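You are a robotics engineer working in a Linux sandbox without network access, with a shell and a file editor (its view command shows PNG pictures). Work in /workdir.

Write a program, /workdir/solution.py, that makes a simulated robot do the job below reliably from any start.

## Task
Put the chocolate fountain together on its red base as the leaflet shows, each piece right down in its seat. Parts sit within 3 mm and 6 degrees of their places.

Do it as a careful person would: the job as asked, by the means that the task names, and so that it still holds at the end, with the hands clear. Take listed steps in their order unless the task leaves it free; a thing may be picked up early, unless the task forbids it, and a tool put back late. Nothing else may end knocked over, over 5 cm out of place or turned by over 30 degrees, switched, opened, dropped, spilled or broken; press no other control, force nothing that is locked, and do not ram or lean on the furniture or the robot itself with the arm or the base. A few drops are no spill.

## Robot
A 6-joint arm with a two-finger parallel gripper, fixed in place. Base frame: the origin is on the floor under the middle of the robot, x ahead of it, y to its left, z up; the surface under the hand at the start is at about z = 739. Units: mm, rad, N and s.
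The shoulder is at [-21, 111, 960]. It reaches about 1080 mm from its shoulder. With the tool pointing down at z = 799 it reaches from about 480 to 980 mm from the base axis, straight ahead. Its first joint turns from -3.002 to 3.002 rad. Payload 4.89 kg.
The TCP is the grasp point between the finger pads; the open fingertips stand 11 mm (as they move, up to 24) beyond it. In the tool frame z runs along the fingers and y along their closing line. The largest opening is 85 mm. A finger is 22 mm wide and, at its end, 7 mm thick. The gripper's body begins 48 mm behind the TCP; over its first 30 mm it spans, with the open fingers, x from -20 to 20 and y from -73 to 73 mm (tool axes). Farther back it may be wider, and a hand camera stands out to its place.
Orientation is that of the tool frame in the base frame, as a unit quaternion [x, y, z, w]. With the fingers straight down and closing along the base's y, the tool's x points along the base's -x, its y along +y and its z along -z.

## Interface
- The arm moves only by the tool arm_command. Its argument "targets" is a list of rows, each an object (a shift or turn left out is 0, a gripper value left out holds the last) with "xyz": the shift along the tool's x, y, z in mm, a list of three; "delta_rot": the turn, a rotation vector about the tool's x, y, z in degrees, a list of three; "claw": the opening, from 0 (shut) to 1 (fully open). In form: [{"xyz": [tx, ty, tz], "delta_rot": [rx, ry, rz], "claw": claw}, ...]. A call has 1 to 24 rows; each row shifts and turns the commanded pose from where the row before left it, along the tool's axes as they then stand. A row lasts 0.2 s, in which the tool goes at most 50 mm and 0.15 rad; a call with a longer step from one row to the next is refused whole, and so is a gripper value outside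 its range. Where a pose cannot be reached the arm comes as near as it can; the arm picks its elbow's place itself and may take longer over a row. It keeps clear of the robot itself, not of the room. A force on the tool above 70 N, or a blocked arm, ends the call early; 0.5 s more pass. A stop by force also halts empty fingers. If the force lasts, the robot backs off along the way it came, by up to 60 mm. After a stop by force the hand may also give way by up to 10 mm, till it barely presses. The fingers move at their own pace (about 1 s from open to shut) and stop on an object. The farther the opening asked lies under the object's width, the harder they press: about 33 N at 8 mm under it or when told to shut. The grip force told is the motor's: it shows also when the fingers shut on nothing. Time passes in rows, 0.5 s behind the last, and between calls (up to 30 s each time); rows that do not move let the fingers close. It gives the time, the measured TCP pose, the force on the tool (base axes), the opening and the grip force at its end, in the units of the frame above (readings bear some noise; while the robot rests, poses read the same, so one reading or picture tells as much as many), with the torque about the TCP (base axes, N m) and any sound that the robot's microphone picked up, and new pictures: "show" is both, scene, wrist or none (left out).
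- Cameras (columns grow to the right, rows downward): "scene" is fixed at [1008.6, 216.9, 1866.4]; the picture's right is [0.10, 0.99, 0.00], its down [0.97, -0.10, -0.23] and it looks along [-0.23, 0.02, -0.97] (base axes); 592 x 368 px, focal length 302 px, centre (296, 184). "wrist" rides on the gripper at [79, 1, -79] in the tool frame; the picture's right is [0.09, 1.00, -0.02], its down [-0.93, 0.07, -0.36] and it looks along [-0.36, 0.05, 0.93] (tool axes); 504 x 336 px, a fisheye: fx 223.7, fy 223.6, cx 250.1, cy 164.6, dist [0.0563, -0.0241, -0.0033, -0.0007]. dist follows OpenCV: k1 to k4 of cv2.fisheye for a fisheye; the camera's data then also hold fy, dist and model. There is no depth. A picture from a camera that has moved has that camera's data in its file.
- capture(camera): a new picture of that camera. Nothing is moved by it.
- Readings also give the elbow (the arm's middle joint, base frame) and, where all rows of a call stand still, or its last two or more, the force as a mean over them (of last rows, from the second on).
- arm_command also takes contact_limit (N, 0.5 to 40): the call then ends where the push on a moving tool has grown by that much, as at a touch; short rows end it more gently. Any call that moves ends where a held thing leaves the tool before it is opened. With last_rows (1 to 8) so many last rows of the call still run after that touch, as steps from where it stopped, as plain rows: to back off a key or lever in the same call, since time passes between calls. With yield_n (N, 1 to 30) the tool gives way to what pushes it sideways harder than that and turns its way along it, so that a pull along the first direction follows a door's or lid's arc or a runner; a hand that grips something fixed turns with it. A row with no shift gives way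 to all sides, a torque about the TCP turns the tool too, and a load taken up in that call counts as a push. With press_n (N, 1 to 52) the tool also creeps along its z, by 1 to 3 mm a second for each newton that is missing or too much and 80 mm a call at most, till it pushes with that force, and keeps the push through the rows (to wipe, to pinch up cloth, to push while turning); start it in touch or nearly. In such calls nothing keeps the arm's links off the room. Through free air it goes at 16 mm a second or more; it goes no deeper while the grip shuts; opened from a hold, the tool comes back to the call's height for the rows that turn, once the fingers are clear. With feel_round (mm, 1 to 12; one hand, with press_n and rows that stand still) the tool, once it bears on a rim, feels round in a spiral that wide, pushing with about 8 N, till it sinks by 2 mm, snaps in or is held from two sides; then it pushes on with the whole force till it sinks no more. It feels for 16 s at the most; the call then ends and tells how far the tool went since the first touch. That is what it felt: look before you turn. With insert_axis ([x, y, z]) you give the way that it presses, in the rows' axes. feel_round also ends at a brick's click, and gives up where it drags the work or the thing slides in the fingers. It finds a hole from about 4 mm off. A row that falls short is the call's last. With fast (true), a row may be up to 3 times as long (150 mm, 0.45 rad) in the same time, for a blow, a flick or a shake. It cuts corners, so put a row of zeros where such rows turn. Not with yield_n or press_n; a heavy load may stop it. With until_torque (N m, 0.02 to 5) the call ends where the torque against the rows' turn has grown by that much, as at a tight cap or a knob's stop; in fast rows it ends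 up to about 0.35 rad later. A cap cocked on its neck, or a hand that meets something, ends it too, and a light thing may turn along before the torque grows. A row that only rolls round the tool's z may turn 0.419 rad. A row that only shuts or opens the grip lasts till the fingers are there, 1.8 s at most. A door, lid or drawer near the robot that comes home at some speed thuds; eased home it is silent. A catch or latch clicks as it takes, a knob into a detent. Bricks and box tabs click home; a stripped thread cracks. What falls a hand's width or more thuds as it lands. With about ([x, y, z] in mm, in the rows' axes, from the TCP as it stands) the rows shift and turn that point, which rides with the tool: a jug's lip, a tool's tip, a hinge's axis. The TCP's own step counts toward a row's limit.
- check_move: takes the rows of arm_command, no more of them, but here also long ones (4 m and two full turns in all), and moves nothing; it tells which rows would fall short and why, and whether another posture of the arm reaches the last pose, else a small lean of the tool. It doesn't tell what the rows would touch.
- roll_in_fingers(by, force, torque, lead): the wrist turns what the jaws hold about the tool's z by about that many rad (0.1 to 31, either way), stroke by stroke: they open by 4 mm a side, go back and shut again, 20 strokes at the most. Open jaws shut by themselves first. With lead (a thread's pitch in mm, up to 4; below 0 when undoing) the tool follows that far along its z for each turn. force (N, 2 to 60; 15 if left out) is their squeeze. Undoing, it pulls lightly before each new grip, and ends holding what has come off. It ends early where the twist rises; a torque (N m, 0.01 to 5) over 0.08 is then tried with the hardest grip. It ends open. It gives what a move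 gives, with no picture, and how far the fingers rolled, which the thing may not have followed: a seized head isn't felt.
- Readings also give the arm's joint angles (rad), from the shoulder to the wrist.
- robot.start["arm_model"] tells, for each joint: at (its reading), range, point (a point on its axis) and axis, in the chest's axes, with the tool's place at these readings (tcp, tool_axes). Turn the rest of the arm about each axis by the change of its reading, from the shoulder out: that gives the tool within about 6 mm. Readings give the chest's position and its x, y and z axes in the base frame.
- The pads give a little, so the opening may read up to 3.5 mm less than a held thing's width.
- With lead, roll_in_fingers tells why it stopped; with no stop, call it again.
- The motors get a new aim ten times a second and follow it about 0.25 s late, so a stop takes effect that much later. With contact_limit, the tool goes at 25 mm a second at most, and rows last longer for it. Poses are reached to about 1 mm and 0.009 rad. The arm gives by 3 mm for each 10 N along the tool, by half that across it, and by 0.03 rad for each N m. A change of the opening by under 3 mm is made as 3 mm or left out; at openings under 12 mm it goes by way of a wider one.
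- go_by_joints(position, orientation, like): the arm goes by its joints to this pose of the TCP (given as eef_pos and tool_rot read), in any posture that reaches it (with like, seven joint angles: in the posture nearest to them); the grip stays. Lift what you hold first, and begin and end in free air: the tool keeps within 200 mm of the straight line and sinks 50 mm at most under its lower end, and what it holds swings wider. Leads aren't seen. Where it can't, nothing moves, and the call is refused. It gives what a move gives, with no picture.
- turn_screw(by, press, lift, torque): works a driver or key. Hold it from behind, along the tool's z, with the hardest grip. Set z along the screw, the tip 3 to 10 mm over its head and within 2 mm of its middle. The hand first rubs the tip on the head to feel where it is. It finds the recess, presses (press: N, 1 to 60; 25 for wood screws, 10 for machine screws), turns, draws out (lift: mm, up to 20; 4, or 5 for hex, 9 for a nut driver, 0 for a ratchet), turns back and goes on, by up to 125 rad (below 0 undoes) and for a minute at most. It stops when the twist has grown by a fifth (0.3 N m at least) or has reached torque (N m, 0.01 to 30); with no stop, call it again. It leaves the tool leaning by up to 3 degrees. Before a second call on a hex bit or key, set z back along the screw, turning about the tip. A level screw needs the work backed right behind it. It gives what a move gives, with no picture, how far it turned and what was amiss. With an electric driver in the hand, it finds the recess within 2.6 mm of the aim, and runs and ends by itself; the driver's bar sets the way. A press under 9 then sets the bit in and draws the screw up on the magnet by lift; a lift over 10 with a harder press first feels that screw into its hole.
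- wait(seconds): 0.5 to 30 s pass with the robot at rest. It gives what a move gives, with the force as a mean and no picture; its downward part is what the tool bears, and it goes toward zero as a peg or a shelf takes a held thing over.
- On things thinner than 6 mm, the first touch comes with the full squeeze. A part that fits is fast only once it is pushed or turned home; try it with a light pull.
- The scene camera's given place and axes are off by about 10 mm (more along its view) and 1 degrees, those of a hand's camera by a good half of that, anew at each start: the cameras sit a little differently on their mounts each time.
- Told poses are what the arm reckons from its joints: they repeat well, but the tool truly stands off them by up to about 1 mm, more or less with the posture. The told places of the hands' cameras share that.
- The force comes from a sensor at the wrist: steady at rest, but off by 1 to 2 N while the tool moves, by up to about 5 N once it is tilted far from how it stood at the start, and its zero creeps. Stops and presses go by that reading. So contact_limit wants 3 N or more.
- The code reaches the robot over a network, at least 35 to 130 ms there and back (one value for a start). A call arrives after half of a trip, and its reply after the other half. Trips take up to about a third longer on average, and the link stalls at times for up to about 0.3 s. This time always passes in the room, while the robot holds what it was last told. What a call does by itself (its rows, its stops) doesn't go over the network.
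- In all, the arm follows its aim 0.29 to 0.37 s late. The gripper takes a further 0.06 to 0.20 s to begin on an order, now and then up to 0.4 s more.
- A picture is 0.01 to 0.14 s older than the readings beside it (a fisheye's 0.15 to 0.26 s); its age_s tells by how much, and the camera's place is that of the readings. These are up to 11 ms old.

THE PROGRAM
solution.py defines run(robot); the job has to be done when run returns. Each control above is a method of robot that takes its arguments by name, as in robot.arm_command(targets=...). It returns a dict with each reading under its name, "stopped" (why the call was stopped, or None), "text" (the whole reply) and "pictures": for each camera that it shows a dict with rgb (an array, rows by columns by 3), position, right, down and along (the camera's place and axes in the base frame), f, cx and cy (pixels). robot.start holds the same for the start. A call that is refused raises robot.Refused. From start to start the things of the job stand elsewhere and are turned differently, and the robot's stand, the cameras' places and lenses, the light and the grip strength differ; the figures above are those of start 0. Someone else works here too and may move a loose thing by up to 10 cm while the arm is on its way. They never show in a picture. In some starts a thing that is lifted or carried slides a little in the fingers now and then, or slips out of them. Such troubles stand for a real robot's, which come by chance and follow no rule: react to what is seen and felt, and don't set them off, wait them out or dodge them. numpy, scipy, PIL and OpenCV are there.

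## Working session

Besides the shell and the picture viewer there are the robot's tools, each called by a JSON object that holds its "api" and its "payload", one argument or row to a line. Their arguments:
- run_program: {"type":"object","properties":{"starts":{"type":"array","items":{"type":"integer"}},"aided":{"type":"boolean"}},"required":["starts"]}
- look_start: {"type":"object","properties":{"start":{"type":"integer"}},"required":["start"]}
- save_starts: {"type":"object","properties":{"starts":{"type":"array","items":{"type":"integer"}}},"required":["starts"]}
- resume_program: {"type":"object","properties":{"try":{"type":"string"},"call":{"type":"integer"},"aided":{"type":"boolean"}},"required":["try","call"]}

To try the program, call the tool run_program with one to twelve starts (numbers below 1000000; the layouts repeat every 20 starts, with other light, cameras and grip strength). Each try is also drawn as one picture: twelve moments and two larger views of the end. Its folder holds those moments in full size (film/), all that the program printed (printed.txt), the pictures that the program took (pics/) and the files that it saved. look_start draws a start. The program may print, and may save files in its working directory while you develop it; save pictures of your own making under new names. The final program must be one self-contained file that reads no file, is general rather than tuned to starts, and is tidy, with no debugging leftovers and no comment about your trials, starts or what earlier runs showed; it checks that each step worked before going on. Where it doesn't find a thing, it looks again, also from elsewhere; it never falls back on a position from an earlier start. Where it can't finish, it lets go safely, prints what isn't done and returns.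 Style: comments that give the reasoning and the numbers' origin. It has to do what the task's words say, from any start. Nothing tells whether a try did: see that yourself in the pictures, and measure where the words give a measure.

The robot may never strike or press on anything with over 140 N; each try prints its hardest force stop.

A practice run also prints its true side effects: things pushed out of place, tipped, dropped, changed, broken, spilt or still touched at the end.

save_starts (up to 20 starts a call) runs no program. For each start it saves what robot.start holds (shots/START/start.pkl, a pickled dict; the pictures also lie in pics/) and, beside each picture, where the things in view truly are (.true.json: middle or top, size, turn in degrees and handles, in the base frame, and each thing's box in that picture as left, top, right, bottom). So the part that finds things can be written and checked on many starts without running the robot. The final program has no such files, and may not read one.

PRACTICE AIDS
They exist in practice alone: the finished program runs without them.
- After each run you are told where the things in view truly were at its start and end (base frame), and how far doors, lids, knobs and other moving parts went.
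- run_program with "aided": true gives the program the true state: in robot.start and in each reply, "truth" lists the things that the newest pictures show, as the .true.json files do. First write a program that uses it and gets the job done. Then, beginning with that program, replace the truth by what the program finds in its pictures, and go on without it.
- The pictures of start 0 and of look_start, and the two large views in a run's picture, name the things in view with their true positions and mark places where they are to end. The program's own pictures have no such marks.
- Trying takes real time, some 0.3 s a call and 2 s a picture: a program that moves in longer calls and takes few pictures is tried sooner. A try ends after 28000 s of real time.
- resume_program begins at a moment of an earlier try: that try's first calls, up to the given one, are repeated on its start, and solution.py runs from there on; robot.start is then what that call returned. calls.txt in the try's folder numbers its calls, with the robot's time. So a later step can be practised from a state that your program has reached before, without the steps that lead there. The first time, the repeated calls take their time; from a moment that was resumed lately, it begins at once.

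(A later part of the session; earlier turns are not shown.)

```bash
cd /workdir && cat src/c_vision.py
```

```text
# ---------------------------------------------------------------------------------- seeing

# The support (see below) that a new find needs, that a known piece needs to count as unmoved,
# and under which even a half-hidden piece is surely gone.
FOUND, STILL_THERE, GONE = 0.45, 0.35, 0.15


def finger_reach(opening):
    """How far the fingertips stand beyond the TCP: they swing forward as they close."""
    return np.interp(opening, (0, 36, 60, 85), (24, 23, 19.5, 11))


def chroma(rgb):
    """Log ratios of red and of blue to green, which shadows leave alone, and the brightness."""
    smooth = cv2.GaussianBlur(rgb.astype(np.float32), (0, 0), 0.8)
    red, green, blue = np.moveaxis(np.log(smooth + 8), -1, 0)  # + 8 calms the noise in the dark
    return np.dstack([red - green, blue - green, smooth.mean(-1)])


def lookup(image, pixels):
    x, y = np.moveaxis(np.rint(pixels).astype(int), -1, 0)
    return image[np.clip(y, 0, image.shape[0] - 1), np.clip(x, 0, image.shape[1] - 1)]


class View:
    """A picture of the hand camera, with the hand's state and the parts that may hide others."""

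    def __init__(self, picture, pose, opening, rig, parts=()):
        self.data, self.pose, self.opening, self.rig, self.parts = picture, pose, opening, rig, parts
        self.rgb = picture["rgb"].astype(np.float32)
        u, _, v = np.linalg.svd(np.column_stack([picture[k] for k in ("right", "down", "along")]))
        self.told_axes = u @ v
        # Edge directions as doubled angles: an outline that lies on edges scores 1, one on
        # plain or cluttered ground 0.  Slopes under 5 grey levels a pixel count as grain.
        dy, dx = np.gradient(cv2.GaussianBlur(self.rgb, (0, 0), 0.8), axis=(0, 1))
        self.edges = ((dx + 1j * dy) ** 2).sum(-1) / ((dx * dx + dy * dy).sum(-1) + 5.0 ** 2)

    @property
    def eye(self):
        return self.data["position"] + self.told_axes @ self.rig.mount[3:]

    @property
    def axes(self):
        return self.told_axes @ turn(self.rig.mount[:3])

    def project(self, points):
        d = self.data
        v = (points - self.eye) @ self.axes
        r = np.maximum(np.hypot(v[..., 0], v[..., 1]), 1e-9)
        t = np.minimum(np.arctan2(r, v[..., 2]), 1.4)  # beyond this the lens formula folds back
        k = t * np.polyval([*d["dist"][::-1], 1], t * t) / r
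        return np.stack([d["cx"] + d["f"] * k * v[..., 0], d["cy"] + d["fy"] * k * v[..., 1]], -1)

    def is_lit(self, x, y):
        """Which pixels lie well inside the picture and the fisheye's circle."""
        height, width = self.rgb.shape[:2]
        return ((x > 4) & (x < width - 5) & (y > 4) & (y < height - 5)
                & (np.hypot(x - self.data["cx"], y - self.data["cy"]) < 0.47 * width))

    def shows(self, points):
        """Which points lie in the picture and not behind a finger."""
        seen = self.is_lit(*np.moveaxis(self.project(points), -1, 0))
        eye, way = (self.eye - self.pose.tcp) @ self.pose.tool, (points - self.eye) @ self.pose.tool
        half, tip = self.opening / 2, finger_reach(self.opening)
        pad = ((-13, half - 1.5, tip - 42), (13, half + 15, tip + 2))
        links = ((-22, min(half - 6, 14), -80), (22, 75, tip - 35))
        for box, side in itertools.product((pad, links), (-1, 1)):
            t = (np.multiply(box, (1, side, 1)) - eye) / (way[..., None, :] + 1e-12)
            enter, leave = t.min(-2).max(-1), t.max(-2).min(-1)
            seen &= ~((enter < leave) & (enter < 1) & (leave > 0))
        return seen

    def outline(self, part):
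        """The part's visible edge points 2.5 px apart, their pixels and their normals."""
        eye = part.to_own(self.eye)
        spacing = 2.5 * np.linalg.norm(self.eye - part.middle) / self.data["f"]
        own, tangents = part.shape.outline(eye, spacing)
        points = part.to_world(own)
        keep = ~part.shape.hides(eye, own) & self.shows(points)
        sight = unit(part.middle - self.eye)
        for other in self.parts:
            reach = sum(np.hypot(p.shape.radius, p.shape.height / 2) for p in (part, other))
            itself = other.kind == part.kind and np.linalg.norm(other.middle - part.middle) < 30
            if not itself and np.linalg.norm(np.cross(other.middle - self.eye, sight)) < reach:
                keep &= ~other.shape.hides(other.to_own(self.eye), other.to_own(points))
        points = points[keep]
        pixels = self.project(points)
        along = unit(self.project(points + 0.1 * tangents[keep] @ part.axes.T) - pixels)
        normals = along[:, ::-1] * (1, -1)
        # Edges under 2 px apart blur into one, and the outer one has the more contrast.
        outward = normals * np.sign(((pixels - self.project(part.middle)) * normals).sum(1))[:, None]
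        pairs = cKDTree(pixels).query_pairs(2.2, output_type="ndarray")
        i, j = np.vstack([pairs, pairs[:, ::-1]]).T
        inner = i[((pixels[j] - pixels[i]) * outward[i]).sum(1) > 0.1]
        return [np.delete(values, inner, axis=0) for values in (points, pixels, normals)]

    def agreement(self, pixels, normals):
        """How well the picture's edges run along an outline, point by point (-1 to 1)."""
        return (lookup(self.edges, pixels) * (normals @ (1, -1j)) ** 2).real

    def edge_offsets(self, pixels, normals, reach):
        """How far along each normal the best colour edge lies, and how clear it is (0 to 1)."""
        steps = np.arange(-reach - 1.5, reach + 1.6, 0.5)
        line = pixels[:, None] + steps[:, None] * normals[:, None]
        aside = (normals[:, ::-1] * (1, -1))[:, None]
        colours = sum(cv2.remap(self.rgb, (line + k * aside).astype(np.float32), None, cv2.INTER_LINEAR,
                                borderMode=cv2.BORDER_REPLICATE) for k in (-1, 0, 1)) / 3
        colours = ndimage.gaussian_filter1d(colours, 1.0, axis=1, mode="nearest")
        slope = np.linalg.norm(colours[:, 2:] - colours[:, :-2], axis=2)
        before, here, after = slope[:, :-2], slope[:, 1:-1], slope[:, 2:]
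        peak = (here > before) & (here >= after)
        at = steps[2:-2] + 0.25 * (after - before) / np.maximum(2 * here - before - after, 1e-6)
        clear = peak * here ** 2 / (here ** 2 + 8.0 ** 2)
        best = np.arange(len(line)), np.argmax(clear * np.exp(-(steps[2:-2] / reach) ** 2), axis=1)
        return np.where(peak, at, 0)[best], clear[best]

    def colours(self):
        """Masks of the colours that matter, for pictures from well above the table.

        Light and colour cast vary, so colours are judged against the black gripper, which is
        the darkest thing in the picture's lower half, and against the table's wood.  The masks
        are loose: they only propose places for the edges to confirm.
        """
        y, x = np.indices(self.rgb.shape[:2])
        lower = cv2.blur(self.rgb, (5, 5))[self.is_lit(x, y) & (y > self.data["cy"])]
        black = lower[lower.sum(1) <= np.percentile(lower.sum(1), 20)].mean(0) + 1
        tint = chroma(self.rgb * black.mean() / black)
        red, blue, light = np.moveaxis(tint, -1, 0)
        ground = grid_points(self.eye[:2], 400, 10, TABLE_Z).reshape(-1, 3)
        ground = lookup(tint, self.project(ground[self.shows(ground) & (level_length(ground) > 450)]))
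        warm = ground[(ground[:, 0] - ground[:, 1] > 0.12) & (ground[:, 0] < 0.45)]
        wood = np.median(warm, axis=0) if len(warm) > 20 else (0.15, -0.3, 170)
        # In red against green the mat reads about -0.4, grey 0, brown 0.2 and the base 0.8.
        teal = red < -0.16
        bare = (np.hypot(red - wood[0], (blue - wood[1]) / 1.5) < 0.1) & (light > 0.65 * wood[2])
        grey = ~teal & ~bare & (red < 0.16) & (blue > -0.22) & (light > 0.2 * wood[2])
        # The auger is under 25 px wide, and has more blue in it than wood, mat or steel.
        ridge = ndimage.white_tophat(cv2.blur(self.rgb[..., 2], (3, 3)), 25) > 0.15 * wood[2]
        return {"teal": teal, "grey": grey, "white": grey & ridge & (light > 0.7 * wood[2]),
                "red": (red > 0.45) & (light > 0.25 * wood[2]),
                "brown": (light < 0.5 * wood[2]) & (red > -0.08) & (red - blue > 0.6 * light / wood[2] - 0.17)}

    def has(self, colour, points):
        return lookup(self.colours[colour], self.project(points))


def colour_share(views, colour, points, screens=()):
    """For each point, the share of the views showing it in which it has that colour; screens
    are parts that may hide it."""
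    hits, looks = 0, 0
    for view in views:
        seen = view.shows(points)
        for part in screens:
            near = seen & (level_length(points - part.middle) < 3 * part.shape.radius)
            seen[near] = ~part.shape.hides(part.to_own(view.eye), part.to_own(points[near]))
        hits, looks = hits + (seen & view.has(colour, points)), looks + seen
    return hits / np.maximum(looks, 2)  # one view alone says nothing of depth


def support(part, views):
    """How well the pictures bear out a pose: near 0 for a wrong one, 0.5 and up for a right one."""
    votes = np.concatenate([view.agreement(*view.outline(part)[1:]) for view in views])
    # A handful of points proves nothing, hence the 10.  The auger's flight hides part of
    # the outline that its section predicts.
    return votes.sum() / (len(votes) + 10) * (1.1 if part.shape.flight else 1)


def fit(parts, views, reaches=(4, 3, 2, 2, 1.5, 1.5), slack=5.0, sway=0.2, calibrate=False):
    """Moves the parts, and with calibrate the rig too, till their outlines lie on the edges.

    This is Gauss-Newton with edges sought within reaches (px); slack (mm) and sway (rad) say
    how far the given poses are trusted.
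    """
    rig = views[0].rig
    # The task gives the mount's error as some 0.6 degrees and 6 mm; sizes vary by some percent.
    spread = np.r_[np.repeat((0.015, 6, 0.05), (3, 3, 1)) * (1 if calibrate else 1e-6),
                   np.tile((slack, slack, slack, sway, sway, 0.5), len(parts))]
    moved = np.r_[rig.mount, rig.scale - 1.02, np.zeros(6 * len(parts))] * calibrate
    for reach in reaches:
        matrix, pull = np.diag(spread ** -2.0), -moved / spread ** 2
        for view, (i, part) in itertools.product(views, enumerate(parts)):
            points, pixels, normals = view.outline(part)
            if len(points) < 8:
                continue
            offsets, clear = view.edge_offsets(pixels, normals, reach)
            weights = 2 * clear / (1 + (3 * offsets / reach) ** 2)  # a clear edge is good to 0.7 px
            slope = np.column_stack([((view.project(points + 0.01 * d) - pixels) * normals).sum(1) / 0.01
                                     for d in np.eye(3)])
            arms = points - part.middle
            jacobian = np.column_stack([np.cross(slope, points - view.eye) @ view.axes, -slope @ view.told_axes,
                                        (slope * arms).sum(1) / rig.scale, slope, np.cross(arms, slope) @ part.axes])
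            index = np.r_[:7, 7 + 6 * i:13 + 6 * i]
            matrix[np.ix_(index, index)] += jacobian.T @ (jacobian * weights[:, None])
            pull[index] += jacobian.T @ (weights * offsets)
        step = spread * np.linalg.solve(matrix * np.outer(spread, spread), pull * spread)
        moved += step
        if calibrate:
            rig.mount, rig.scale = rig.mount + step[:6], rig.scale + step[6]
        for part, change in zip(parts, step[7:].reshape(-1, 6)):
            part.middle, part.axes = part.middle + change[:3], part.axes @ turn(change[3:])


def slide(part, views, across, up):
    """The best shift of a part within across and up (mm), as (support, shifted part)."""
    pixel = min(np.linalg.norm(view.eye - part.middle) / view.data["f"] for view in views)
    xy, z = (np.linspace(-r, r, 2 * int(r / pixel / 1.3) + 1) * (r > 1.3 * pixel) for r in (across, up))
    shifts = np.stack(np.meshgrid(xy, xy, z), -1).reshape(-1, 3)
    votes, count = -1e-3 * np.linalg.norm(shifts, axis=1), 10  # of shifts that look alike, the least
    for view in views:
        _, pixels, normals = view.outline(part)
        thin = len(pixels) // 150 + 1
        # Over a short way the outline only shifts in the picture, and many shifts look alike.
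        moves = np.rint(view.project(part.middle + shifts) - view.project(part.middle)) @ (1, 1j)
        moves, which = np.unique(moves, return_inverse=True)
        moved = pixels[::thin] + np.column_stack([moves.real, moves.imag])[:, None]
        votes += thin * view.agreement(moved, normals[::thin]).sum(1)[which]
        count += len(pixels)
    return votes.max() / count, part.posed(part.middle + shifts[votes.argmax()], part.axes)


def best_pose(guesses, views, across, up, keep=3):
    """Slides each guess to its best place, fits the most promising, and gives (support, part)."""
    slid = sorted((slide(guess, views, across, up) for guess in guesses), key=first)[-keep:]
    found = []
    for _, part in slid + [slide(guesses[0], views, 0, 0)]:
        fit([part], views)
        found.append((support(part, views), part))
    return max(found, key=first)


def is_there(part, views, least=STILL_THERE):
    """False if the pictures show enough of the part's place to tell that it is gone."""
    if sum(len(view.outline(part)[0]) for view in views) < 25:
        return True
    score, now = best_pose([part], views, 5, 0)
    if score < 0.5: log("   there?", part, score, len(views), now.middle - part.middle)  #DBG
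    return score > least


def tipped(tilts):
    """Axes tipped by each of the tilts (degrees), in directions close enough for fit to bridge."""
    return [turn(heading(a) * rad(tilt)) for tilt in tilts
            for a in rad(np.arange(0, 360, 360 if tilt % 180 == 0 else 60 if tilt < 20 else 22.5))]


def nearest(views, point, count):
    return sorted((view for view in views if view.shows(point)),
                  key=lambda view: np.linalg.norm(view.eye - point))[:count]
```

```bash
cd /workdir && cat src/d_scene.py src/e_arm.py
```

```text
# ------------------------------------------------------------------------------- the table

MAT_THICKNESS, MAT_HALF = 11.0, (131, 412)  # measured like the pieces, and scaled with them
LEAFLET_HALF, LEAFLET_LEAN = (148.5, 210), rad(60)  # an A3 sheet on an easel


def blobs(share, grid, radius):
    """The spots where a disc stands out from its surround, the clearest first."""
    step = grid[1, 0, 0] - grid[0, 0, 0]
    distance = level_length(grid_points((0, 0), (radius + 25) // step * step, step, 0))
    disc, ring = distance <= radius, np.abs(distance - radius - 17) < 8
    score = cv2.filter2D(share.astype(float), -1, disc / disc.sum() - ring / ring.sum())
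    peaks = (score == ndimage.maximum_filter(score, int(2 * max(radius, 18) / step))) & (score > 0.15)
    return list(grid[peaks][np.argsort(-score[peaks])])


def streaks(views, grid, free, length):
    """Yields middle and direction of the white rods over the grid's free cells, the clearest first."""
    step = np.array([1, 1, 2]) * (grid[1, 0, 0] - grid[0, 0, 0])
    share = np.dstack([colour_share(views, "white", grid + UP * z) for z in np.arange(0, length, step[2])])
    ridge = (share - ndimage.uniform_filter(share, (9, 9, 1))) * free[..., None]
    cells = np.column_stack(np.unravel_index(np.argsort(-ridge, axis=None)[:1500], ridge.shape))
    ways = np.array([turn(heading(a) * tilt) @ UP for tilt in rad(range(0, 91, 6))
                     for a in np.arange(0, 2 * np.pi, rad(6) / max(np.sin(tilt), 0.01))])
    score = np.mean([ndimage.map_coordinates(ridge, (cells[:, None] + t * ways / step).T, order=1, cval=-1).T
                     for t in np.linspace(-0.47, 0.47, 14) * length], 0)
    while score.max() > 0.2:
        cell, way = np.unravel_index(score.argmax(), score.shape)
        yield grid[0, 0] + cells[cell] * step, ways[way]
        score[np.linalg.norm((cells - cells[cell]) * step, axis=1) < 18] = 0


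def base_hints(picture):
    """Where the fixed camera sees a red disc of the base's size; good to some 30 mm."""
    grid = grid_points((750, 0), 700, 10, TABLE_Z + 60)
    v = (grid - picture["position"]) @ np.column_stack([picture[k] for k in ("right", "down", "along")])
    pixels = (picture["cx"], picture["cy"]) + picture["f"] * v[..., :2] / v[..., 2:]
    red = lookup(chroma(picture["rgb"])[..., 0], pixels)
    return blobs(np.clip((red - np.median(red) - 0.25) / 0.3, 0, 1), grid, 70)[:3]


def rectangle(half_x, half_y, step):
    x, y = (np.linspace(-half, half, int(2 * half / step) + 2) for half in (half_x, half_y))
    return np.stack(np.meshgrid(x, y, [0.0]), -1).reshape(-1, 3)


def find_sheet(views, colour, middle, axes, half, sway):
    """Middle and axes of a plain rectangle within 200 mm and sway (rad) of a guess.

    It is sought from coarse to fine, by the length of border that has the colour just inside
    and not just outside.
    """
    border = rectangle(*half, 40)
    outward = np.trunc(border / (*half, 1) * 1.001)
    border, outward = border[outward.any(1)], outward[outward.any(1)]
    for step, reach, sway in ((25, 200, sway), (12, 24, sway / 4), (5, 10, sway / 12), (2.5, 7.5, sway / 24)):
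        places = grid_points(middle, reach, step, middle[2]).reshape(-1, 1, 3)
        best = []
        for turned in (turn(UP * a) @ axes for a in np.linspace(-sway, sway, 7)):
            inner, outer = (places + (border + k * step * outward) @ turned.T for k in (-1, 1))
            length = sum(view.shows(inner) & view.has(colour, inner) & view.shows(outer) & ~view.has(colour, outer)
                         for view in views).sum(1)
            best.append((length.max(), places[length.argmax(), 0], turned))
        _, middle, axes = max(best, key=first)
    return middle, axes


class Scene:
    """Where the things are, as far as the pictures have shown."""

    def __init__(self):
        self.rig = Rig()
        self.stack = []  # the base and what is seated on it
        self.loose = []
        self.overview = []  # the latest pictures of the whole table
        self.leaflet = self.shirt = np.zeros((0, 3))  # as clouds of points

    @property
    def parts(self):
        return self.stack + self.loose

    @property
    def foot(self):
        """The middle of the base's underside, which stands on the mat."""
        return self.stack[0].at(0)

    def missing(self):
        return collections.Counter(map(first, STEPS)) - collections.Counter(part.kind for part in self.parts)

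    def obstacles(self, parts):
        return cKDTree(np.vstack([self.leaflet, self.shirt] + [part.skin() for part in parts]))

    def find_base(self, views, hint):
        grid = grid_points(hint, 300, 5, TABLE_Z + 55)
        for spot in blobs(colour_share(views, "red", grid), grid, 70)[:1]:
            score, base = best_pose([Part("base", self.rig, spot)], views, 12, 20)
            if score > FOUND:
                fit([base], views, slack=20, sway=0.01, calibrate=True)
                self.stack = [base]

    def find_fixtures(self, views):
        """Maps what stands between the robot and the mat: the leaflet and a teal shirt."""
        table_z = self.foot[2] - MAT_THICKNESS
        half = np.multiply(MAT_HALF, self.rig.scale)
        mat, axes = find_sheet(views, "teal", self.foot, np.eye(3), half, rad(24))
        grid = grid_points(mat, 600, 15, table_z + 20)
        behind = (grid - mat) @ axes[:, 0] < -half[0] - 25
        shirt = grid[ndimage.binary_opening((colour_share(views, "teal", grid) > 0.7) & behind)]
        self.shirt = np.vstack([shirt + UP * z for z in (0, 25, 50, 75, 100)])
        guess = mat + axes @ (-250, 325, LEAFLET_HALF[0] * np.sin(LEAFLET_LEAN) - MAT_THICKNESS)
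        middle, axes = find_sheet(views, "grey", guess, axes @ turn((0, LEAFLET_LEAN, 0)), LEAFLET_HALF, rad(12))
        self.leaflet = middle + rectangle(*np.add(LEAFLET_HALF, 3), 10) @ axes.T  # its place is good to 3 mm

    def is_threaded(self, part):
        """Whether the part is on the fountain's axis, between the next seat and the auger's top."""
        off = part.at(0) - seat_on(self.stack).at(0)
        return level_length(off) < 8 and -6 < off[2] < headroom(self.stack) and part.tilt < rad(25)

    def guesses(self, kind, count, views, effort):
        """For each of the likeliest free spots, the rough poses that a piece may have there.

        Effort 0 and 1 look for pieces that rest on the table; 2 for ones that have fallen on
        another piece or into the basin, and lie anyhow.
        """
        shape = SHAPES[kind]
        views = [view for view in views if view.eye[2] > self.foot[2] + 200]
        grid = grid_points(self.foot, 650, 5, self.foot[2] - MAT_THICKNESS / 2)  # on the mat or beside it
        spins = [turn(UP * a) for a in rad(range(0, 360, 60))]  # these matter for the auger's flight
        if shape.flight and effort:
            # The leaflet, and the floor beyond the mat's ends, are white as well.
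            free = (cKDTree(self.leaflet[:, :2]).query(grid[..., :2])[0] > 30) & (level_length(grid - self.foot) < 480)
            rods = streaks(views, grid, free, shape.height)
            return [[Part(kind, self.rig, middle, swing(UP, way) @ end @ spin) for end in tipped((0, 180)) for spin in spins]
                    for middle, way in itertools.islice(rods, count)]
        postures = spins if shape.flight else tipped(shape.tilts if effort < 2 else range(0, 181, 20))
        known = [part for part in self.loose if effort < 2 or part.shape.colour == shape.colour]
        taken = cKDTree(self.obstacles(self.stack[:1] + known).data[:, :2])
        share = np.mean([colour_share(views, shape.colour, grid + UP * z, self.stack[1:2])
                         for z in np.arange(20, shape.height, 40)], 0)
        spots = [spot + UP * 15 * (effort == 2) for spot in blobs(share, grid, shape.radius)
                 if taken.query(spot[:2])[0] > 5 and 400 < level_length(spot) < 1200][:count]
        if effort == 2:
            spots += [basin.at(18) + 55 * heading(a) for basin in self.stack[1:2] for a in rad(range(0, 360, 45))]
        return [[Part(kind, self.rig, spot + UP * shape.depth(axes[2, 2]), axes) for axes in postures] for spot in spots]

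    def search(self, views, efforts=2):
        """Adds the missing pieces that these pictures show; at each spot the best match wins."""
        found = [(support(part, nearest(views, part.middle, 5) or views), part) for part in self.loose]
        for effort, (spare, across, up) in enumerate(((2, 14, 7), (6, 14, 7), (3, 25, 22))[:efforts]):
            wanted = self.missing()
            # A poor match may be another piece, so its spot stays open to the search.
            self.loose = [part for score, part in found if part in self.loose and score > 0.6]
            for kind, count in wanted.items():
                spots = self.guesses(kind, count + spare, views, effort)
                if kind == STEPS[len(self.stack)][0]:
                    seat = seat_on(self.stack)
                    spots.append([seat.posed(seat.middle + UP * z, seat.axes)
                                  for z in np.arange(0, headroom(self.stack), 10)])
                near = [(guesses, nearest(views, guesses[0].middle, 5)) for guesses in spots]
                fits = [best_pose(guesses, views, across, up, keep=3 + effort) for guesses, views in near if views]
                for score, part in fits: log("cand", part, score, effort)  #DBG
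                found += [(score, part) for score, part in fits if score > FOUND]
            self.loose = []
            for _, part in sorted(found, key=first, reverse=True):
                if self.missing()[part.kind] and not any(
                        overlap(part, other) for other in (self.loose if self.is_threaded(part) else self.parts)):
                    part.views = part.views or nearest(views, part.middle, 5)
                    self.loose.append(part)
            for view in views:
                view.parts = self.parts

    def update(self, views):
        """Brings all poses up to date with new pictures of the whole table."""
        widest = self.stack[:2][-1]  # from above, the basin hides the base
        around = grid_points(widest.middle, 120, 30, widest.middle[2]).reshape(-1, 3)
        if support(widest, views) < FOUND:
            score, now = best_pose([widest.posed(spot, widest.axes) for spot in around], views, 15, 0)
            log("  fountain moved", score, now.middle - widest.middle)  #DBG
            if score < FOUND:
                raise Trouble("the fountain is not to be seen")
            self.stack = [p.posed(p.middle + (now.middle - widest.middle) * (1, 1, 0), p.axes) for p in self.stack]
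            for part in self.stack:
                part.views = list(views)
            for view in views:
                view.parts = self.parts
        self.loose = [part for part in self.loose if is_there(part, nearest(views, part.middle, 3))]
        # The top piece hides and holds those under it.  It shows poorly from above, so it only
        # counts as gone if it turns up elsewhere.
        doubtful = self.stack.pop() if len(self.stack) > 2 and not is_there(self.stack[-1], views) else None
        self.search(views)
        if doubtful:
            self.loose = [part for part in self.loose if part.kind != doubtful.kind or not self.is_threaded(part)]
            self.stack += [doubtful][:self.missing()[doubtful.kind]]

    def free_spots(self, radius, obstacles):
        """Places on the bare mat with room for a piece of that radius, the roomiest first."""
        grid = grid_points(self.foot, 500, 10, self.foot[2])
        mat = 10 * ndimage.distance_transform_edt(colour_share(self.overview, "teal", grid) > 0.5)
        clear = cKDTree(obstacles.data[:, :2]).query(grid[..., :2])[0]
        # The mat only has to carry the piece; other things should also leave 40 mm for the fingers.
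        grid, room = grid[::4, ::4], np.minimum(mat, clear - 40)[::4, ::4]
        return grid[room > radius + 10][np.argsort(-room[room > radius + 10])]


# --------------------------------------------------------------------------------- the arm

# The arm's lengths, from robot.start["arm_model"].
SHOULDER = np.array([60.0, 0.0, 960.0])
UPPER_ARM, UPPER_ASIDE, FOREARM, WRIST_ASIDE, WRIST_LINK, HAND_LENGTH = 425, 138, 392, 134, 100, 242
# Upper arm, elbow, forearm and the three wrist housings, rounded up.
LINK_RADII = np.repeat((62, 64, 58, 55, 55, 55), 20)
ROOMY = 60  # clearances beyond this are not told apart


def wrist_frame(tcp, forward):
    """The wrist's centre, the elbow's axis, and the tool's x if the last joint stood at zero."""
    centre = tcp - HAND_LENGTH * forward
    out = centre - SHOULDER
    hinge = heading(azimuth_of(out) + np.arccos(min(WRIST_ASIDE / level_length(out), 1)))
    return centre, hinge, unit(np.cross(hinge, forward))


def roll_of(pose):
    x, y, _ = wrist_frame(pose.tcp, pose.tool[:, 2])[2] @ pose.tool
    return np.arctan2(-y, x)


def arm_points(pose):
    """Points along the middle of the links, elbow up, or None if the pose is out of reach."""
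    forward = pose.tool[:, 2]
    centre, hinge, back = wrist_frame(pose.tcp, forward)
    wrist = centre + WRIST_LINK * back
    end = wrist - WRIST_ASIDE * hinge
    span, along = np.linalg.norm(end - SHOULDER), unit(end - SHOULDER)
    # Stay off the straight elbow, the last joint's stops (3.05 rad) and the straight wrist.
    if not 220 < span < UPPER_ARM + FOREARM - 12 or abs(roll_of(pose)) > 2.9 or abs(hinge @ forward) > 0.85:
        return None
    bend = np.arccos((UPPER_ARM ** 2 + span ** 2 - FOREARM ** 2) / (2 * UPPER_ARM * span))
    elbow = SHOULDER + UPPER_ARM * (np.cos(bend) * along + np.sin(bend) * np.cross(along, hinge))
    # The joints' housings stand out a little beyond the links' ends.
    links = [(SHOULDER + UPPER_ASIDE * hinge, elbow + UPPER_ASIDE * hinge), (elbow + (UPPER_ASIDE + 30) * hinge, elbow),
             (elbow, end), (end - 15 * hinge, wrist), (wrist + 20 * back, centre),
             (centre - 20 * forward, centre + 90 * forward)]
    return np.vstack([np.linspace(a, b, 20) for a, b in links])


def hand_boxes(opening, camera):
    """The hand's +y half as boxes (low and high corner) in the tool frame."""
    half, tip = opening / 2, finger_reach(opening)
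    x, y, z = camera
    return np.array([
        ((-11, half, tip - 38), (11, half + 12, tip)),  # pad
        ((-14, half, tip - 55), (14, half + 25, tip - 38)),  # finger
        ((-20, 14, -80), (20, 73, tip - 55)),  # links
        ((-20, 0, -80), (20, 40, -48)),  # palm
        ((-37, 0, -150), (37, 45, -78)),  # body
        ((-54, 0, -115), (-32, 16, -77)),  # connector
        ((x - 13, 0, z - 30), (x + 18, abs(y) + 15, z + 2)),  # camera
        ((37, 0, z - 35), (x, 16, z - 10)),  # its bracket
    ])


def path(start, goal, step):
    """Poses from start (left out) to goal, at most step mm and 0.003 step rad apart.

    The last joint's angle is interpolated, so the hand never turns through that joint's stop.
    """
    rolls = roll_of(start), roll_of(goal)
    for count in range(int(np.linalg.norm(goal.tcp - start.tcp) / step) + 1, 400, 2):
        poses = [start]
        for t in np.arange(1, count + 1) / count:
            tcp = start.tcp + t * (goal.tcp - start.tcp)
            z = unit(start.tool[:, 2] + t * (goal.tool[:, 2] - start.tool[:, 2]))
            x = turn(z * np.interp(t, (0, 1), rolls)) @ wrist_frame(tcp, z)[2]
            poses.append(Pose(tcp, np.column_stack([x, np.cross(z, x), z])))
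            if np.trace(poses[-2].tool.T @ poses[-1].tool) < 1 + 2 * np.cos(0.003 * step):
                break
        else:
            return poses[1:]
    raise Trouble("the wrist cannot make that turn")


def raised(pose, height):
    """The pose lifted to a height, and drawn in towards the shoulder as far as reach demands."""
    pose = pose.shifted(UP * max(height - pose.tcp[2], 0))
    inward = -heading(azimuth_of(pose.tcp))
    options = (pose.shifted(inward * d) for d in range(0, 300, 20))
    return next((p for p in options if arm_points(p.shifted(-10 * inward)) is not None), pose)


class Arm:
    """Moves the robot, always planning from the measured pose, and knows what the hand holds."""

    def __init__(self, robot, scene):
        self.robot, self.scene, self.reading = robot, scene, robot.start
        self.camera = (robot.start["pictures"]["wrist"]["position"] - self.pose.tcp) @ self.pose.tool
        self.held = None  # a Part in the tool frame

    @property
    def pose(self):
        return Pose(np.array(self.reading["eef_pos"], float), Rotation.from_quat(self.reading["tool_rot"]).as_matrix())

    @property
    def opening(self):
        return self.reading["grip_width"]

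    @property
    def load(self):
        """The held piece in the base frame, or None."""
        return self.held and self.held.carried_to(self.pose)

    @property
    def push(self):
        """The upward force on the hand."""
        return self.reading["ft_force"][2]

    def clearance(self, pose, opening, obstacles, held=None):
        """The gap (mm) that arm, hand and held piece leave at a pose; below 0 if out of reach."""
        links, boxes = arm_points(pose), hand_boxes(opening, self.camera)
        # Only the fingers may come down to the mat.
        lowest = pose.tcp[2] + (boxes[2:] * pose.tool[2])[..., ::2].min(1).sum(1).min()
        if links is None or (self.scene.stack and lowest < self.scene.foot[2] + 5):
            return -1
        gap = np.min(np.minimum(obstacles.query(links, distance_upper_bound=ROOMY + 70)[0],
                                links[:, 2] - TABLE_Z) - LINK_RADII)
        near = (obstacles.data[obstacles.query_ball_point(pose.tcp - 65 * pose.tool[:, 2], 120 + ROOMY)]
                - pose.tcp) @ pose.tool
        near[:, 1] = np.abs(near[:, 1])
        for low, high in boxes:
            gap = np.linalg.norm(near - np.clip(near, low, high), axis=1).min(initial=gap)
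        if held:
            skin = held.carried_to(pose).skin()
            gap = min(gap, obstacles.query(skin, distance_upper_bound=ROOMY)[0].min(),
                      skin[:, 2].min() - self.scene.foot[2])
        return min(gap, ROOMY)

    def note(self, reading):
        self.reading = reading
        if reading.get("sound"): log("  sound", reading["sound"])  #DBG
        # Over the fountain, fingers that have lost a piece close on the 18 mm of the auger.
        if self.held and self.opening < (5 if self.held.shape.flight else 24):
            kind, self.held = self.held.kind, None
            log("  SLIP at", self.pose, self.opening, reading["stopped"])  #DBG
            raise Trouble(f"the {kind} slipped out of the fingers")

    def follow(self, poses, **limits):
        """Runs one row for each pose, and tells whether the hand got through unhindered."""
        for start in range(0, len(poses), 24):  # a call takes 24 rows
            chain = [self.pose] + poses[start:start + 24]
            rows = [{"xyz": ((b.tcp - a.tcp) @ a.tool).tolist(),
                     "delta_rot": Rotation.from_matrix(a.tool.T @ b.tool).as_rotvec(degrees=True).tolist()}
                    for a, b in zip(chain, chain[1:])]
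            self.note(self.robot.arm_command(targets=rows, **limits))
            if self.reading["stopped"] or np.linalg.norm(self.pose.tcp - chain[-1].tcp) > 15:
                log("  stopped:", str(self.reading["stopped"])[11:50], self.pose, "short", chain[-1].tcp - self.pose.tcp, "F", self.reading["ft_force"])  #DBG
                if "left the tool" in str(self.reading["stopped"]):
                    self.note(self.robot.wait(seconds=1))  # by then fingers that are empty have shut
                return False
        return True

    def creep(self, goal, step=5.0, force=5.0):
        """Goes straight and slowly, and tells whether it got there without a touch.

        The force reading is off by up to 2 N in motion, so 5 N is the lightest sure touch.
        """
        return self.follow(path(self.pose, goal, step), contact_limit=float(np.clip(force, 5, 40)))

    def route(self, goal, room):
        """The corners of the lowest way to goal that leaves this room, or else of the roomiest."""
        obstacles = self.scene.obstacles(self.scene.parts)
        start, best = self.pose, (-np.inf, None)
        ends = [(p.tcp, self.clearance(p, self.opening, obstacles, self.held)) for p in (start, goal)]
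        for height in [0, *np.arange(min(start.tcp[2], goal.tcp[2]) + 35, 1250, 35)]:
            stops = [start] + [raised(p, height) for p in (start, goal) if p.tcp[2] < height] + [goal]
            spare = np.inf
            for pose in (p for a, b in zip(stops, stops[1:]) for p in path(a, b, 25)):
                # Near its ends a way cannot be roomier than they are.
                wanted = min(room, *(gap - 3 + 0.1 * np.linalg.norm(pose.tcp - tcp) for tcp, gap in ends))
                gap = self.clearance(pose, self.opening, obstacles, self.held)
                spare = min(spare, gap / max(wanted, 1))
                if spare <= best[0]:
                    break
            best = max(best, (spare, stops), key=first)
            if spare >= 1:
                break
        if best[0] < 0.5:
            raise Trouble("there is no clear way for the arm")
        return best[1]

    def travel(self, goal):
        # Pieces are carried gently; the faster empty hand cuts corners, and needs more room.
        step, room = (15, 25) if self.held else (40, 40)
        stops = self.route(goal, room)
        if not self.follow([p for a, b in zip(stops, stops[1:]) for p in path(a, b, step)]):
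            raise Trouble("the arm was stopped on its way")

    def set_opening(self, width):
        self.note(self.robot.arm_command(targets=[{"claw": min(width / 85, 1)}]))

    def look(self):
        self.note(self.robot.wait(seconds=0.5))  # pictures lag the readings by up to 0.26 s
        parts = self.scene.parts + ([self.load] if self.held else [])
        picture = self.robot.capture(camera="wrist")["pictures"]["wrist"]
        dump(View(picture, self.pose, self.opening, self.scene.rig, parts))  #DBG
        return View(picture, self.pose, self.opening, self.scene.rig, parts)
```

```bash
cd /workdir && cat src/f_plan.py
```

```text
# -------------------------------------------------------------------------------- planning

# For each piece: the width that the pads close on, how far down its profile the fingertips
# may reach and how far they must, and the leans to try, best first.  The auger stands up to
# 126 mm above the grip, and passes the hand's connector once the hand leans by 42 degrees; the
# camera then also sees piece and seat from the side.  Over 25 degrees it would come down on
# the basin's rim.
LEANS = (42, 34, 26, 13, 0, 50, 56, 62)
Grip = collections.namedtuple("Grip", "width lowest shallowest leans")
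GRIPS = {
    "basin": Grip(38.2, 8.0, 17.0, (25, 13, 0)),
    "auger": Grip(18.0, 100.0, 115.0, LEANS + (68,)),
    "column piece": Grip(36.2, 13.5, 31.0, LEANS),
    "large tier": Grip(36.4, 22.0, 31.0, LEANS),
    "medium tier": Grip(36.4, 22.0, 31.0, LEANS),
    "small tier": Grip(36.4, 22.0, 31.0, LEANS),
    "crown": Grip(50.4, 12.0, 21.0, LEANS),
}
GRIP_DEPTH, PAD = 12.0, 11.0  # a piece is held this far beyond the TCP, and this far from the pads' edges
TIGHT, TIGHTEST = 5.0, 3.0  # the least gap that a planned pose may leave, and that of a last resort
LIFT = 70.0  # clears the other loose pieces, and lets the camera see a whole one


def open_width(part):
    """10 mm of air on either side of the hub; more where that would not do."""
    if part.shape.flight and part.tilt < rad(10):
        return 56  # the standing auger falls over at a touch
    if "tier" in part.kind and part.tilt > rad(90):
        return 68  # the fingers have to pass the dome
    return GRIPS[part.kind].width * part.rig.scale + 20


def gripping(part, point, tool):
    """The pose with the pads at that point, or as much higher as keeps their corners off the ground."""
    ground = part.middle[2] - part.shape.depth(part.axis[2]) * part.rig.scale
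    corner = point[2] - PAD * (abs(tool[2, 0]) + abs(tool[2, 2]))
    least = 11 if part.tilt > rad(150) else 2  # an overturned crown is held over its flare
    return Pose(point + UP * max(ground + least - corner, 0) - GRIP_DEPTH * tool[:, 2], tool)


def grips_across(part, lean, higher=0):
    """Poses that hold a piece across its hub, with the fingers leaning by lean from its axis."""
    ahead = azimuth_of(part.axis if level_length(part.axis) > 0.19 else part.middle - SHOULDER)
    point = part.at(GRIPS[part.kind].lowest + higher) + part.axis * PAD * (abs(np.cos(lean)) + np.sin(lean))
    for turned in rad(range(0, 360, 15)):
        tool = swing(UP, part.axis) @ leaning(ahead + turned, lean)
        if abs(tool[2, 1]) < 0.2 and tool[2, 2] < -0.3:  # the fingers close about level, and point down
            yield gripping(part, point, tool)


def firm_grips(part):
    """Poses that hold a piece so that it can be seated, as (demerit, pose)."""
    return [(demerit, pose) for demerit, lean in enumerate(rad(GRIPS[part.kind].leans))
            for pose in grips_across(part, lean)]


def makeshift_grips(part):
    """Poses that hold a piece well enough to move it or turn it over, as (demerit, pose)."""
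    grip = GRIPS[part.kind]
    yield from firm_grips(part)
    if part.tilt < rad(20):
        # With just the pads' ends on it the arm is less stretched, and its elbow higher.
        for demerit, (_, tool) in firm_grips(part):
            along_end = min((grip.shallowest - grip.lowest + 1) / max(abs(tool[:, 0] @ part.axis), 0.1), 16)
            yield demerit + 8, Pose(part.at(grip.shallowest) - tool @ (PAD - along_end, 0, GRIP_DEPTH + PAD), tool)
        return
    # The less the fingers lean from the piece's axis, the nearer to upright can they set it down.
    for lean, higher in itertools.product(rad(range(30, 151, 15)), (0, -40, 30, -80) if part.shape.flight else (0,)):
        yield from ((2 + 3 * lean + abs(higher) / 40, pose) for pose in grips_across(part, lean, higher))
    if part.shape.colour == "brown" and abs(part.axis[2]) < 0.45:  # by its two ends
        for lean, side in itertools.product(rad((0, 20, -25, 35, -48)), (-1, 1)):
            yield 10 + abs(lean), gripping(part, part.middle, leaning(azimuth_of(part.axis) + side * np.pi / 2, lean))


def distinct(part, grips):
    """Of the grips that leave the piece lying alike in the hand, the first."""
    kept = {}
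    for grip in grips:
        kept.setdefault(tuple(part.in_hand(grip).at(0).round()), grip)
    return kept.values()


def carrying(held, foot, tool):
    """The pose nearest to these tool axes that holds the piece upright with its foot there."""
    tool = swing(tool @ held.axis, UP) @ tool
    return Pose(foot - tool @ held.at(0), tool)


def hover_height(stack):
    """Well over the auger, and high enough for the camera to see the seat under a tier's rim."""
    return max(headroom(stack) + 40, 100)


class Planner:
    """Chooses hand poses by the room they leave."""

    def __init__(self, arm, scene):
        self.arm, self.scene = arm, scene
        self.used = []  # earlier grips; one that comes up again has not worked

    def way_up(self, part):
        """The corners of the way on which a piece is lifted: it has to clear the basin's overhang."""
        near = level_length(part.skin() - self.scene.foot).min() < SHAPES["basin"].radius + 30
        aside = near and len(self.scene.stack) > 1 and level_length(part.middle - self.scene.foot) > 80
        return [0 * UP, 25 * UP, LIFT * UP + aside * 35 * heading(azimuth_of(part.middle - self.scene.foot))]

    def rank(self, options, part, obstacles, way, least=TIGHT):
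        """The poses that keep clear of the obstacles all along a way, roomy and untwisted first."""
        rated = []
        for demerit, pose in options:
            gap = ROOMY
            for shift in way:
                if gap >= least:
                    gap = min(gap, self.arm.clearance(pose.shifted(shift), open_width(part), obstacles))
            if gap >= least:
                demerit += 3 * sum(np.linalg.norm(pose.tcp - used.tcp) < 20 and np.trace(pose.tool.T @ used.tool) > 2.8
                                   for used in self.used)
                rated.append((min(gap, 30) - 3 * abs(roll_of(pose)) - 4 * demerit, pose))
        return [pose for _, pose in sorted(rated, key=first, reverse=True)]

    def seating(self, held, stack, loose):
        """The best pose in which the held piece sits on the stack, or None."""
        foot = seat_on(stack).at(0)
        options = [(abs(a), carrying(held, foot, leaning(azimuth_of(foot) + a, 0)))
                   for a in rad([0, -20, 20, -45, 45, -70, 70, -100, 100])]
        way = np.linspace(0, UP * hover_height(stack), 6)
        ranked = self.rank(options, seat_on(stack), self.scene.obstacles(stack + loose), way)
        return ranked[0] if ranked and held.axis[2] < -0.2 else None

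    def fetching(self, part, stack, loose, least=TIGHT):
        """The best grip on a loose piece with which it can also be seated, or None."""
        others = [p for p in loose if p is not part]
        grips = self.rank(firm_grips(part), part, self.scene.obstacles(stack + others), self.way_up(part), least)
        return next((grip for grip in distinct(part, grips) if self.seating(part.in_hand(grip), stack, others)), None)

    def choices(self, stack, loose):
        """The loose pieces that would do for the next step; first the one that most crowds
        the piece for the step after."""
        kinds = [kind for kind, _, _ in STEPS[len(stack):]]
        choices, after = [p for p in loose if p.kind == kinds[0]], [p for p in loose if p.kind in kinds[1:2]]
        return ([p for p in choices if self.scene.is_threaded(p)]
                or sorted(choices, key=lambda p: sum(level_length(p.middle - other.middle) for other in after)))

    def next_piece(self, stack, loose):
        """A piece for the next step and its grip, or None if none can be fetched."""
        grips = ((part, self.fetching(part, stack, loose)) for part in self.choices(stack, loose))
        return next((pair for pair in grips if pair[1]), None)

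    def stranded(self):
        """Plays the remaining steps through, and yields the pieces that cannot be fetched at
        their turn, each with the stack as it will then stand."""
        stack, loose = self.scene.stack, self.scene.loose
        while len(stack) < len(STEPS):
            fetch = self.next_piece(stack, loose)
            parts = fetch[:1] if fetch else self.choices(stack, loose)
            if not fetch:
                yield from ((part, stack) for part in parts)
            stack, loose = stack + [seat_on(stack)], [p for p in loose if p not in parts[:1]]

    def resting(self, held, loose, later_stack):
        """A pose that sets the held piece on the mat, upright or else on its side, where it can
        be fetched for later_stack; or None."""
        plumb, obstacles = leaning(0, 0), self.scene.obstacles(self.scene.stack + loose)
        hanging = plumb @ held.axis
        postures = [UP] + [turn(side * rad(tilt) * unit(np.cross(UP, hanging))) @ UP
                           for tilt in held.shape.tilts if 45 < tilt < 135 for side in (1, -1)]
        for axis in (axis for axis in postures if angle_between(hanging, axis) < rad(80)):
            tools = [turn(UP * a) @ swing(hanging, axis) @ plumb for a in rad(range(0, 360, 30))]
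            depth = held.shape.depth(axis[2]) * held.rig.scale
            for spot in self.scene.free_spots(held.shape.radius, obstacles)[:10]:
                poses = [Pose(spot + UP * depth - tool @ held.middle, tool) for tool in tools]
                options = [(0, pose) for pose in poses if obstacles.query(held.carried_to(pose).skin())[0].min() > 30]
                for pose in self.rank(options, held.carried_to(poses[0]), obstacles, np.linspace(0, UP * LIFT, 3)):
                    if self.fetching(held.carried_to(pose), later_stack, loose, least=20):
                        return pose
        return None

    def shifting(self, candidates):
        """The first of the (piece, stack that it is meant for) that can be moved to a better
        place, with the grip for that; or None."""
        scene = self.scene
        for part, later_stack in candidates:
            others = [p for p in scene.loose if p is not part]
            obstacles = scene.obstacles(scene.stack + others)
            grips = self.rank(makeshift_grips(part), part, obstacles, self.way_up(part), TIGHTEST)
            for grip in distinct(part, grips):
                if not scene.is_threaded(part) and self.resting(part.in_hand(grip), others, later_stack):
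                    return part, later_stack, grip
        return None
```

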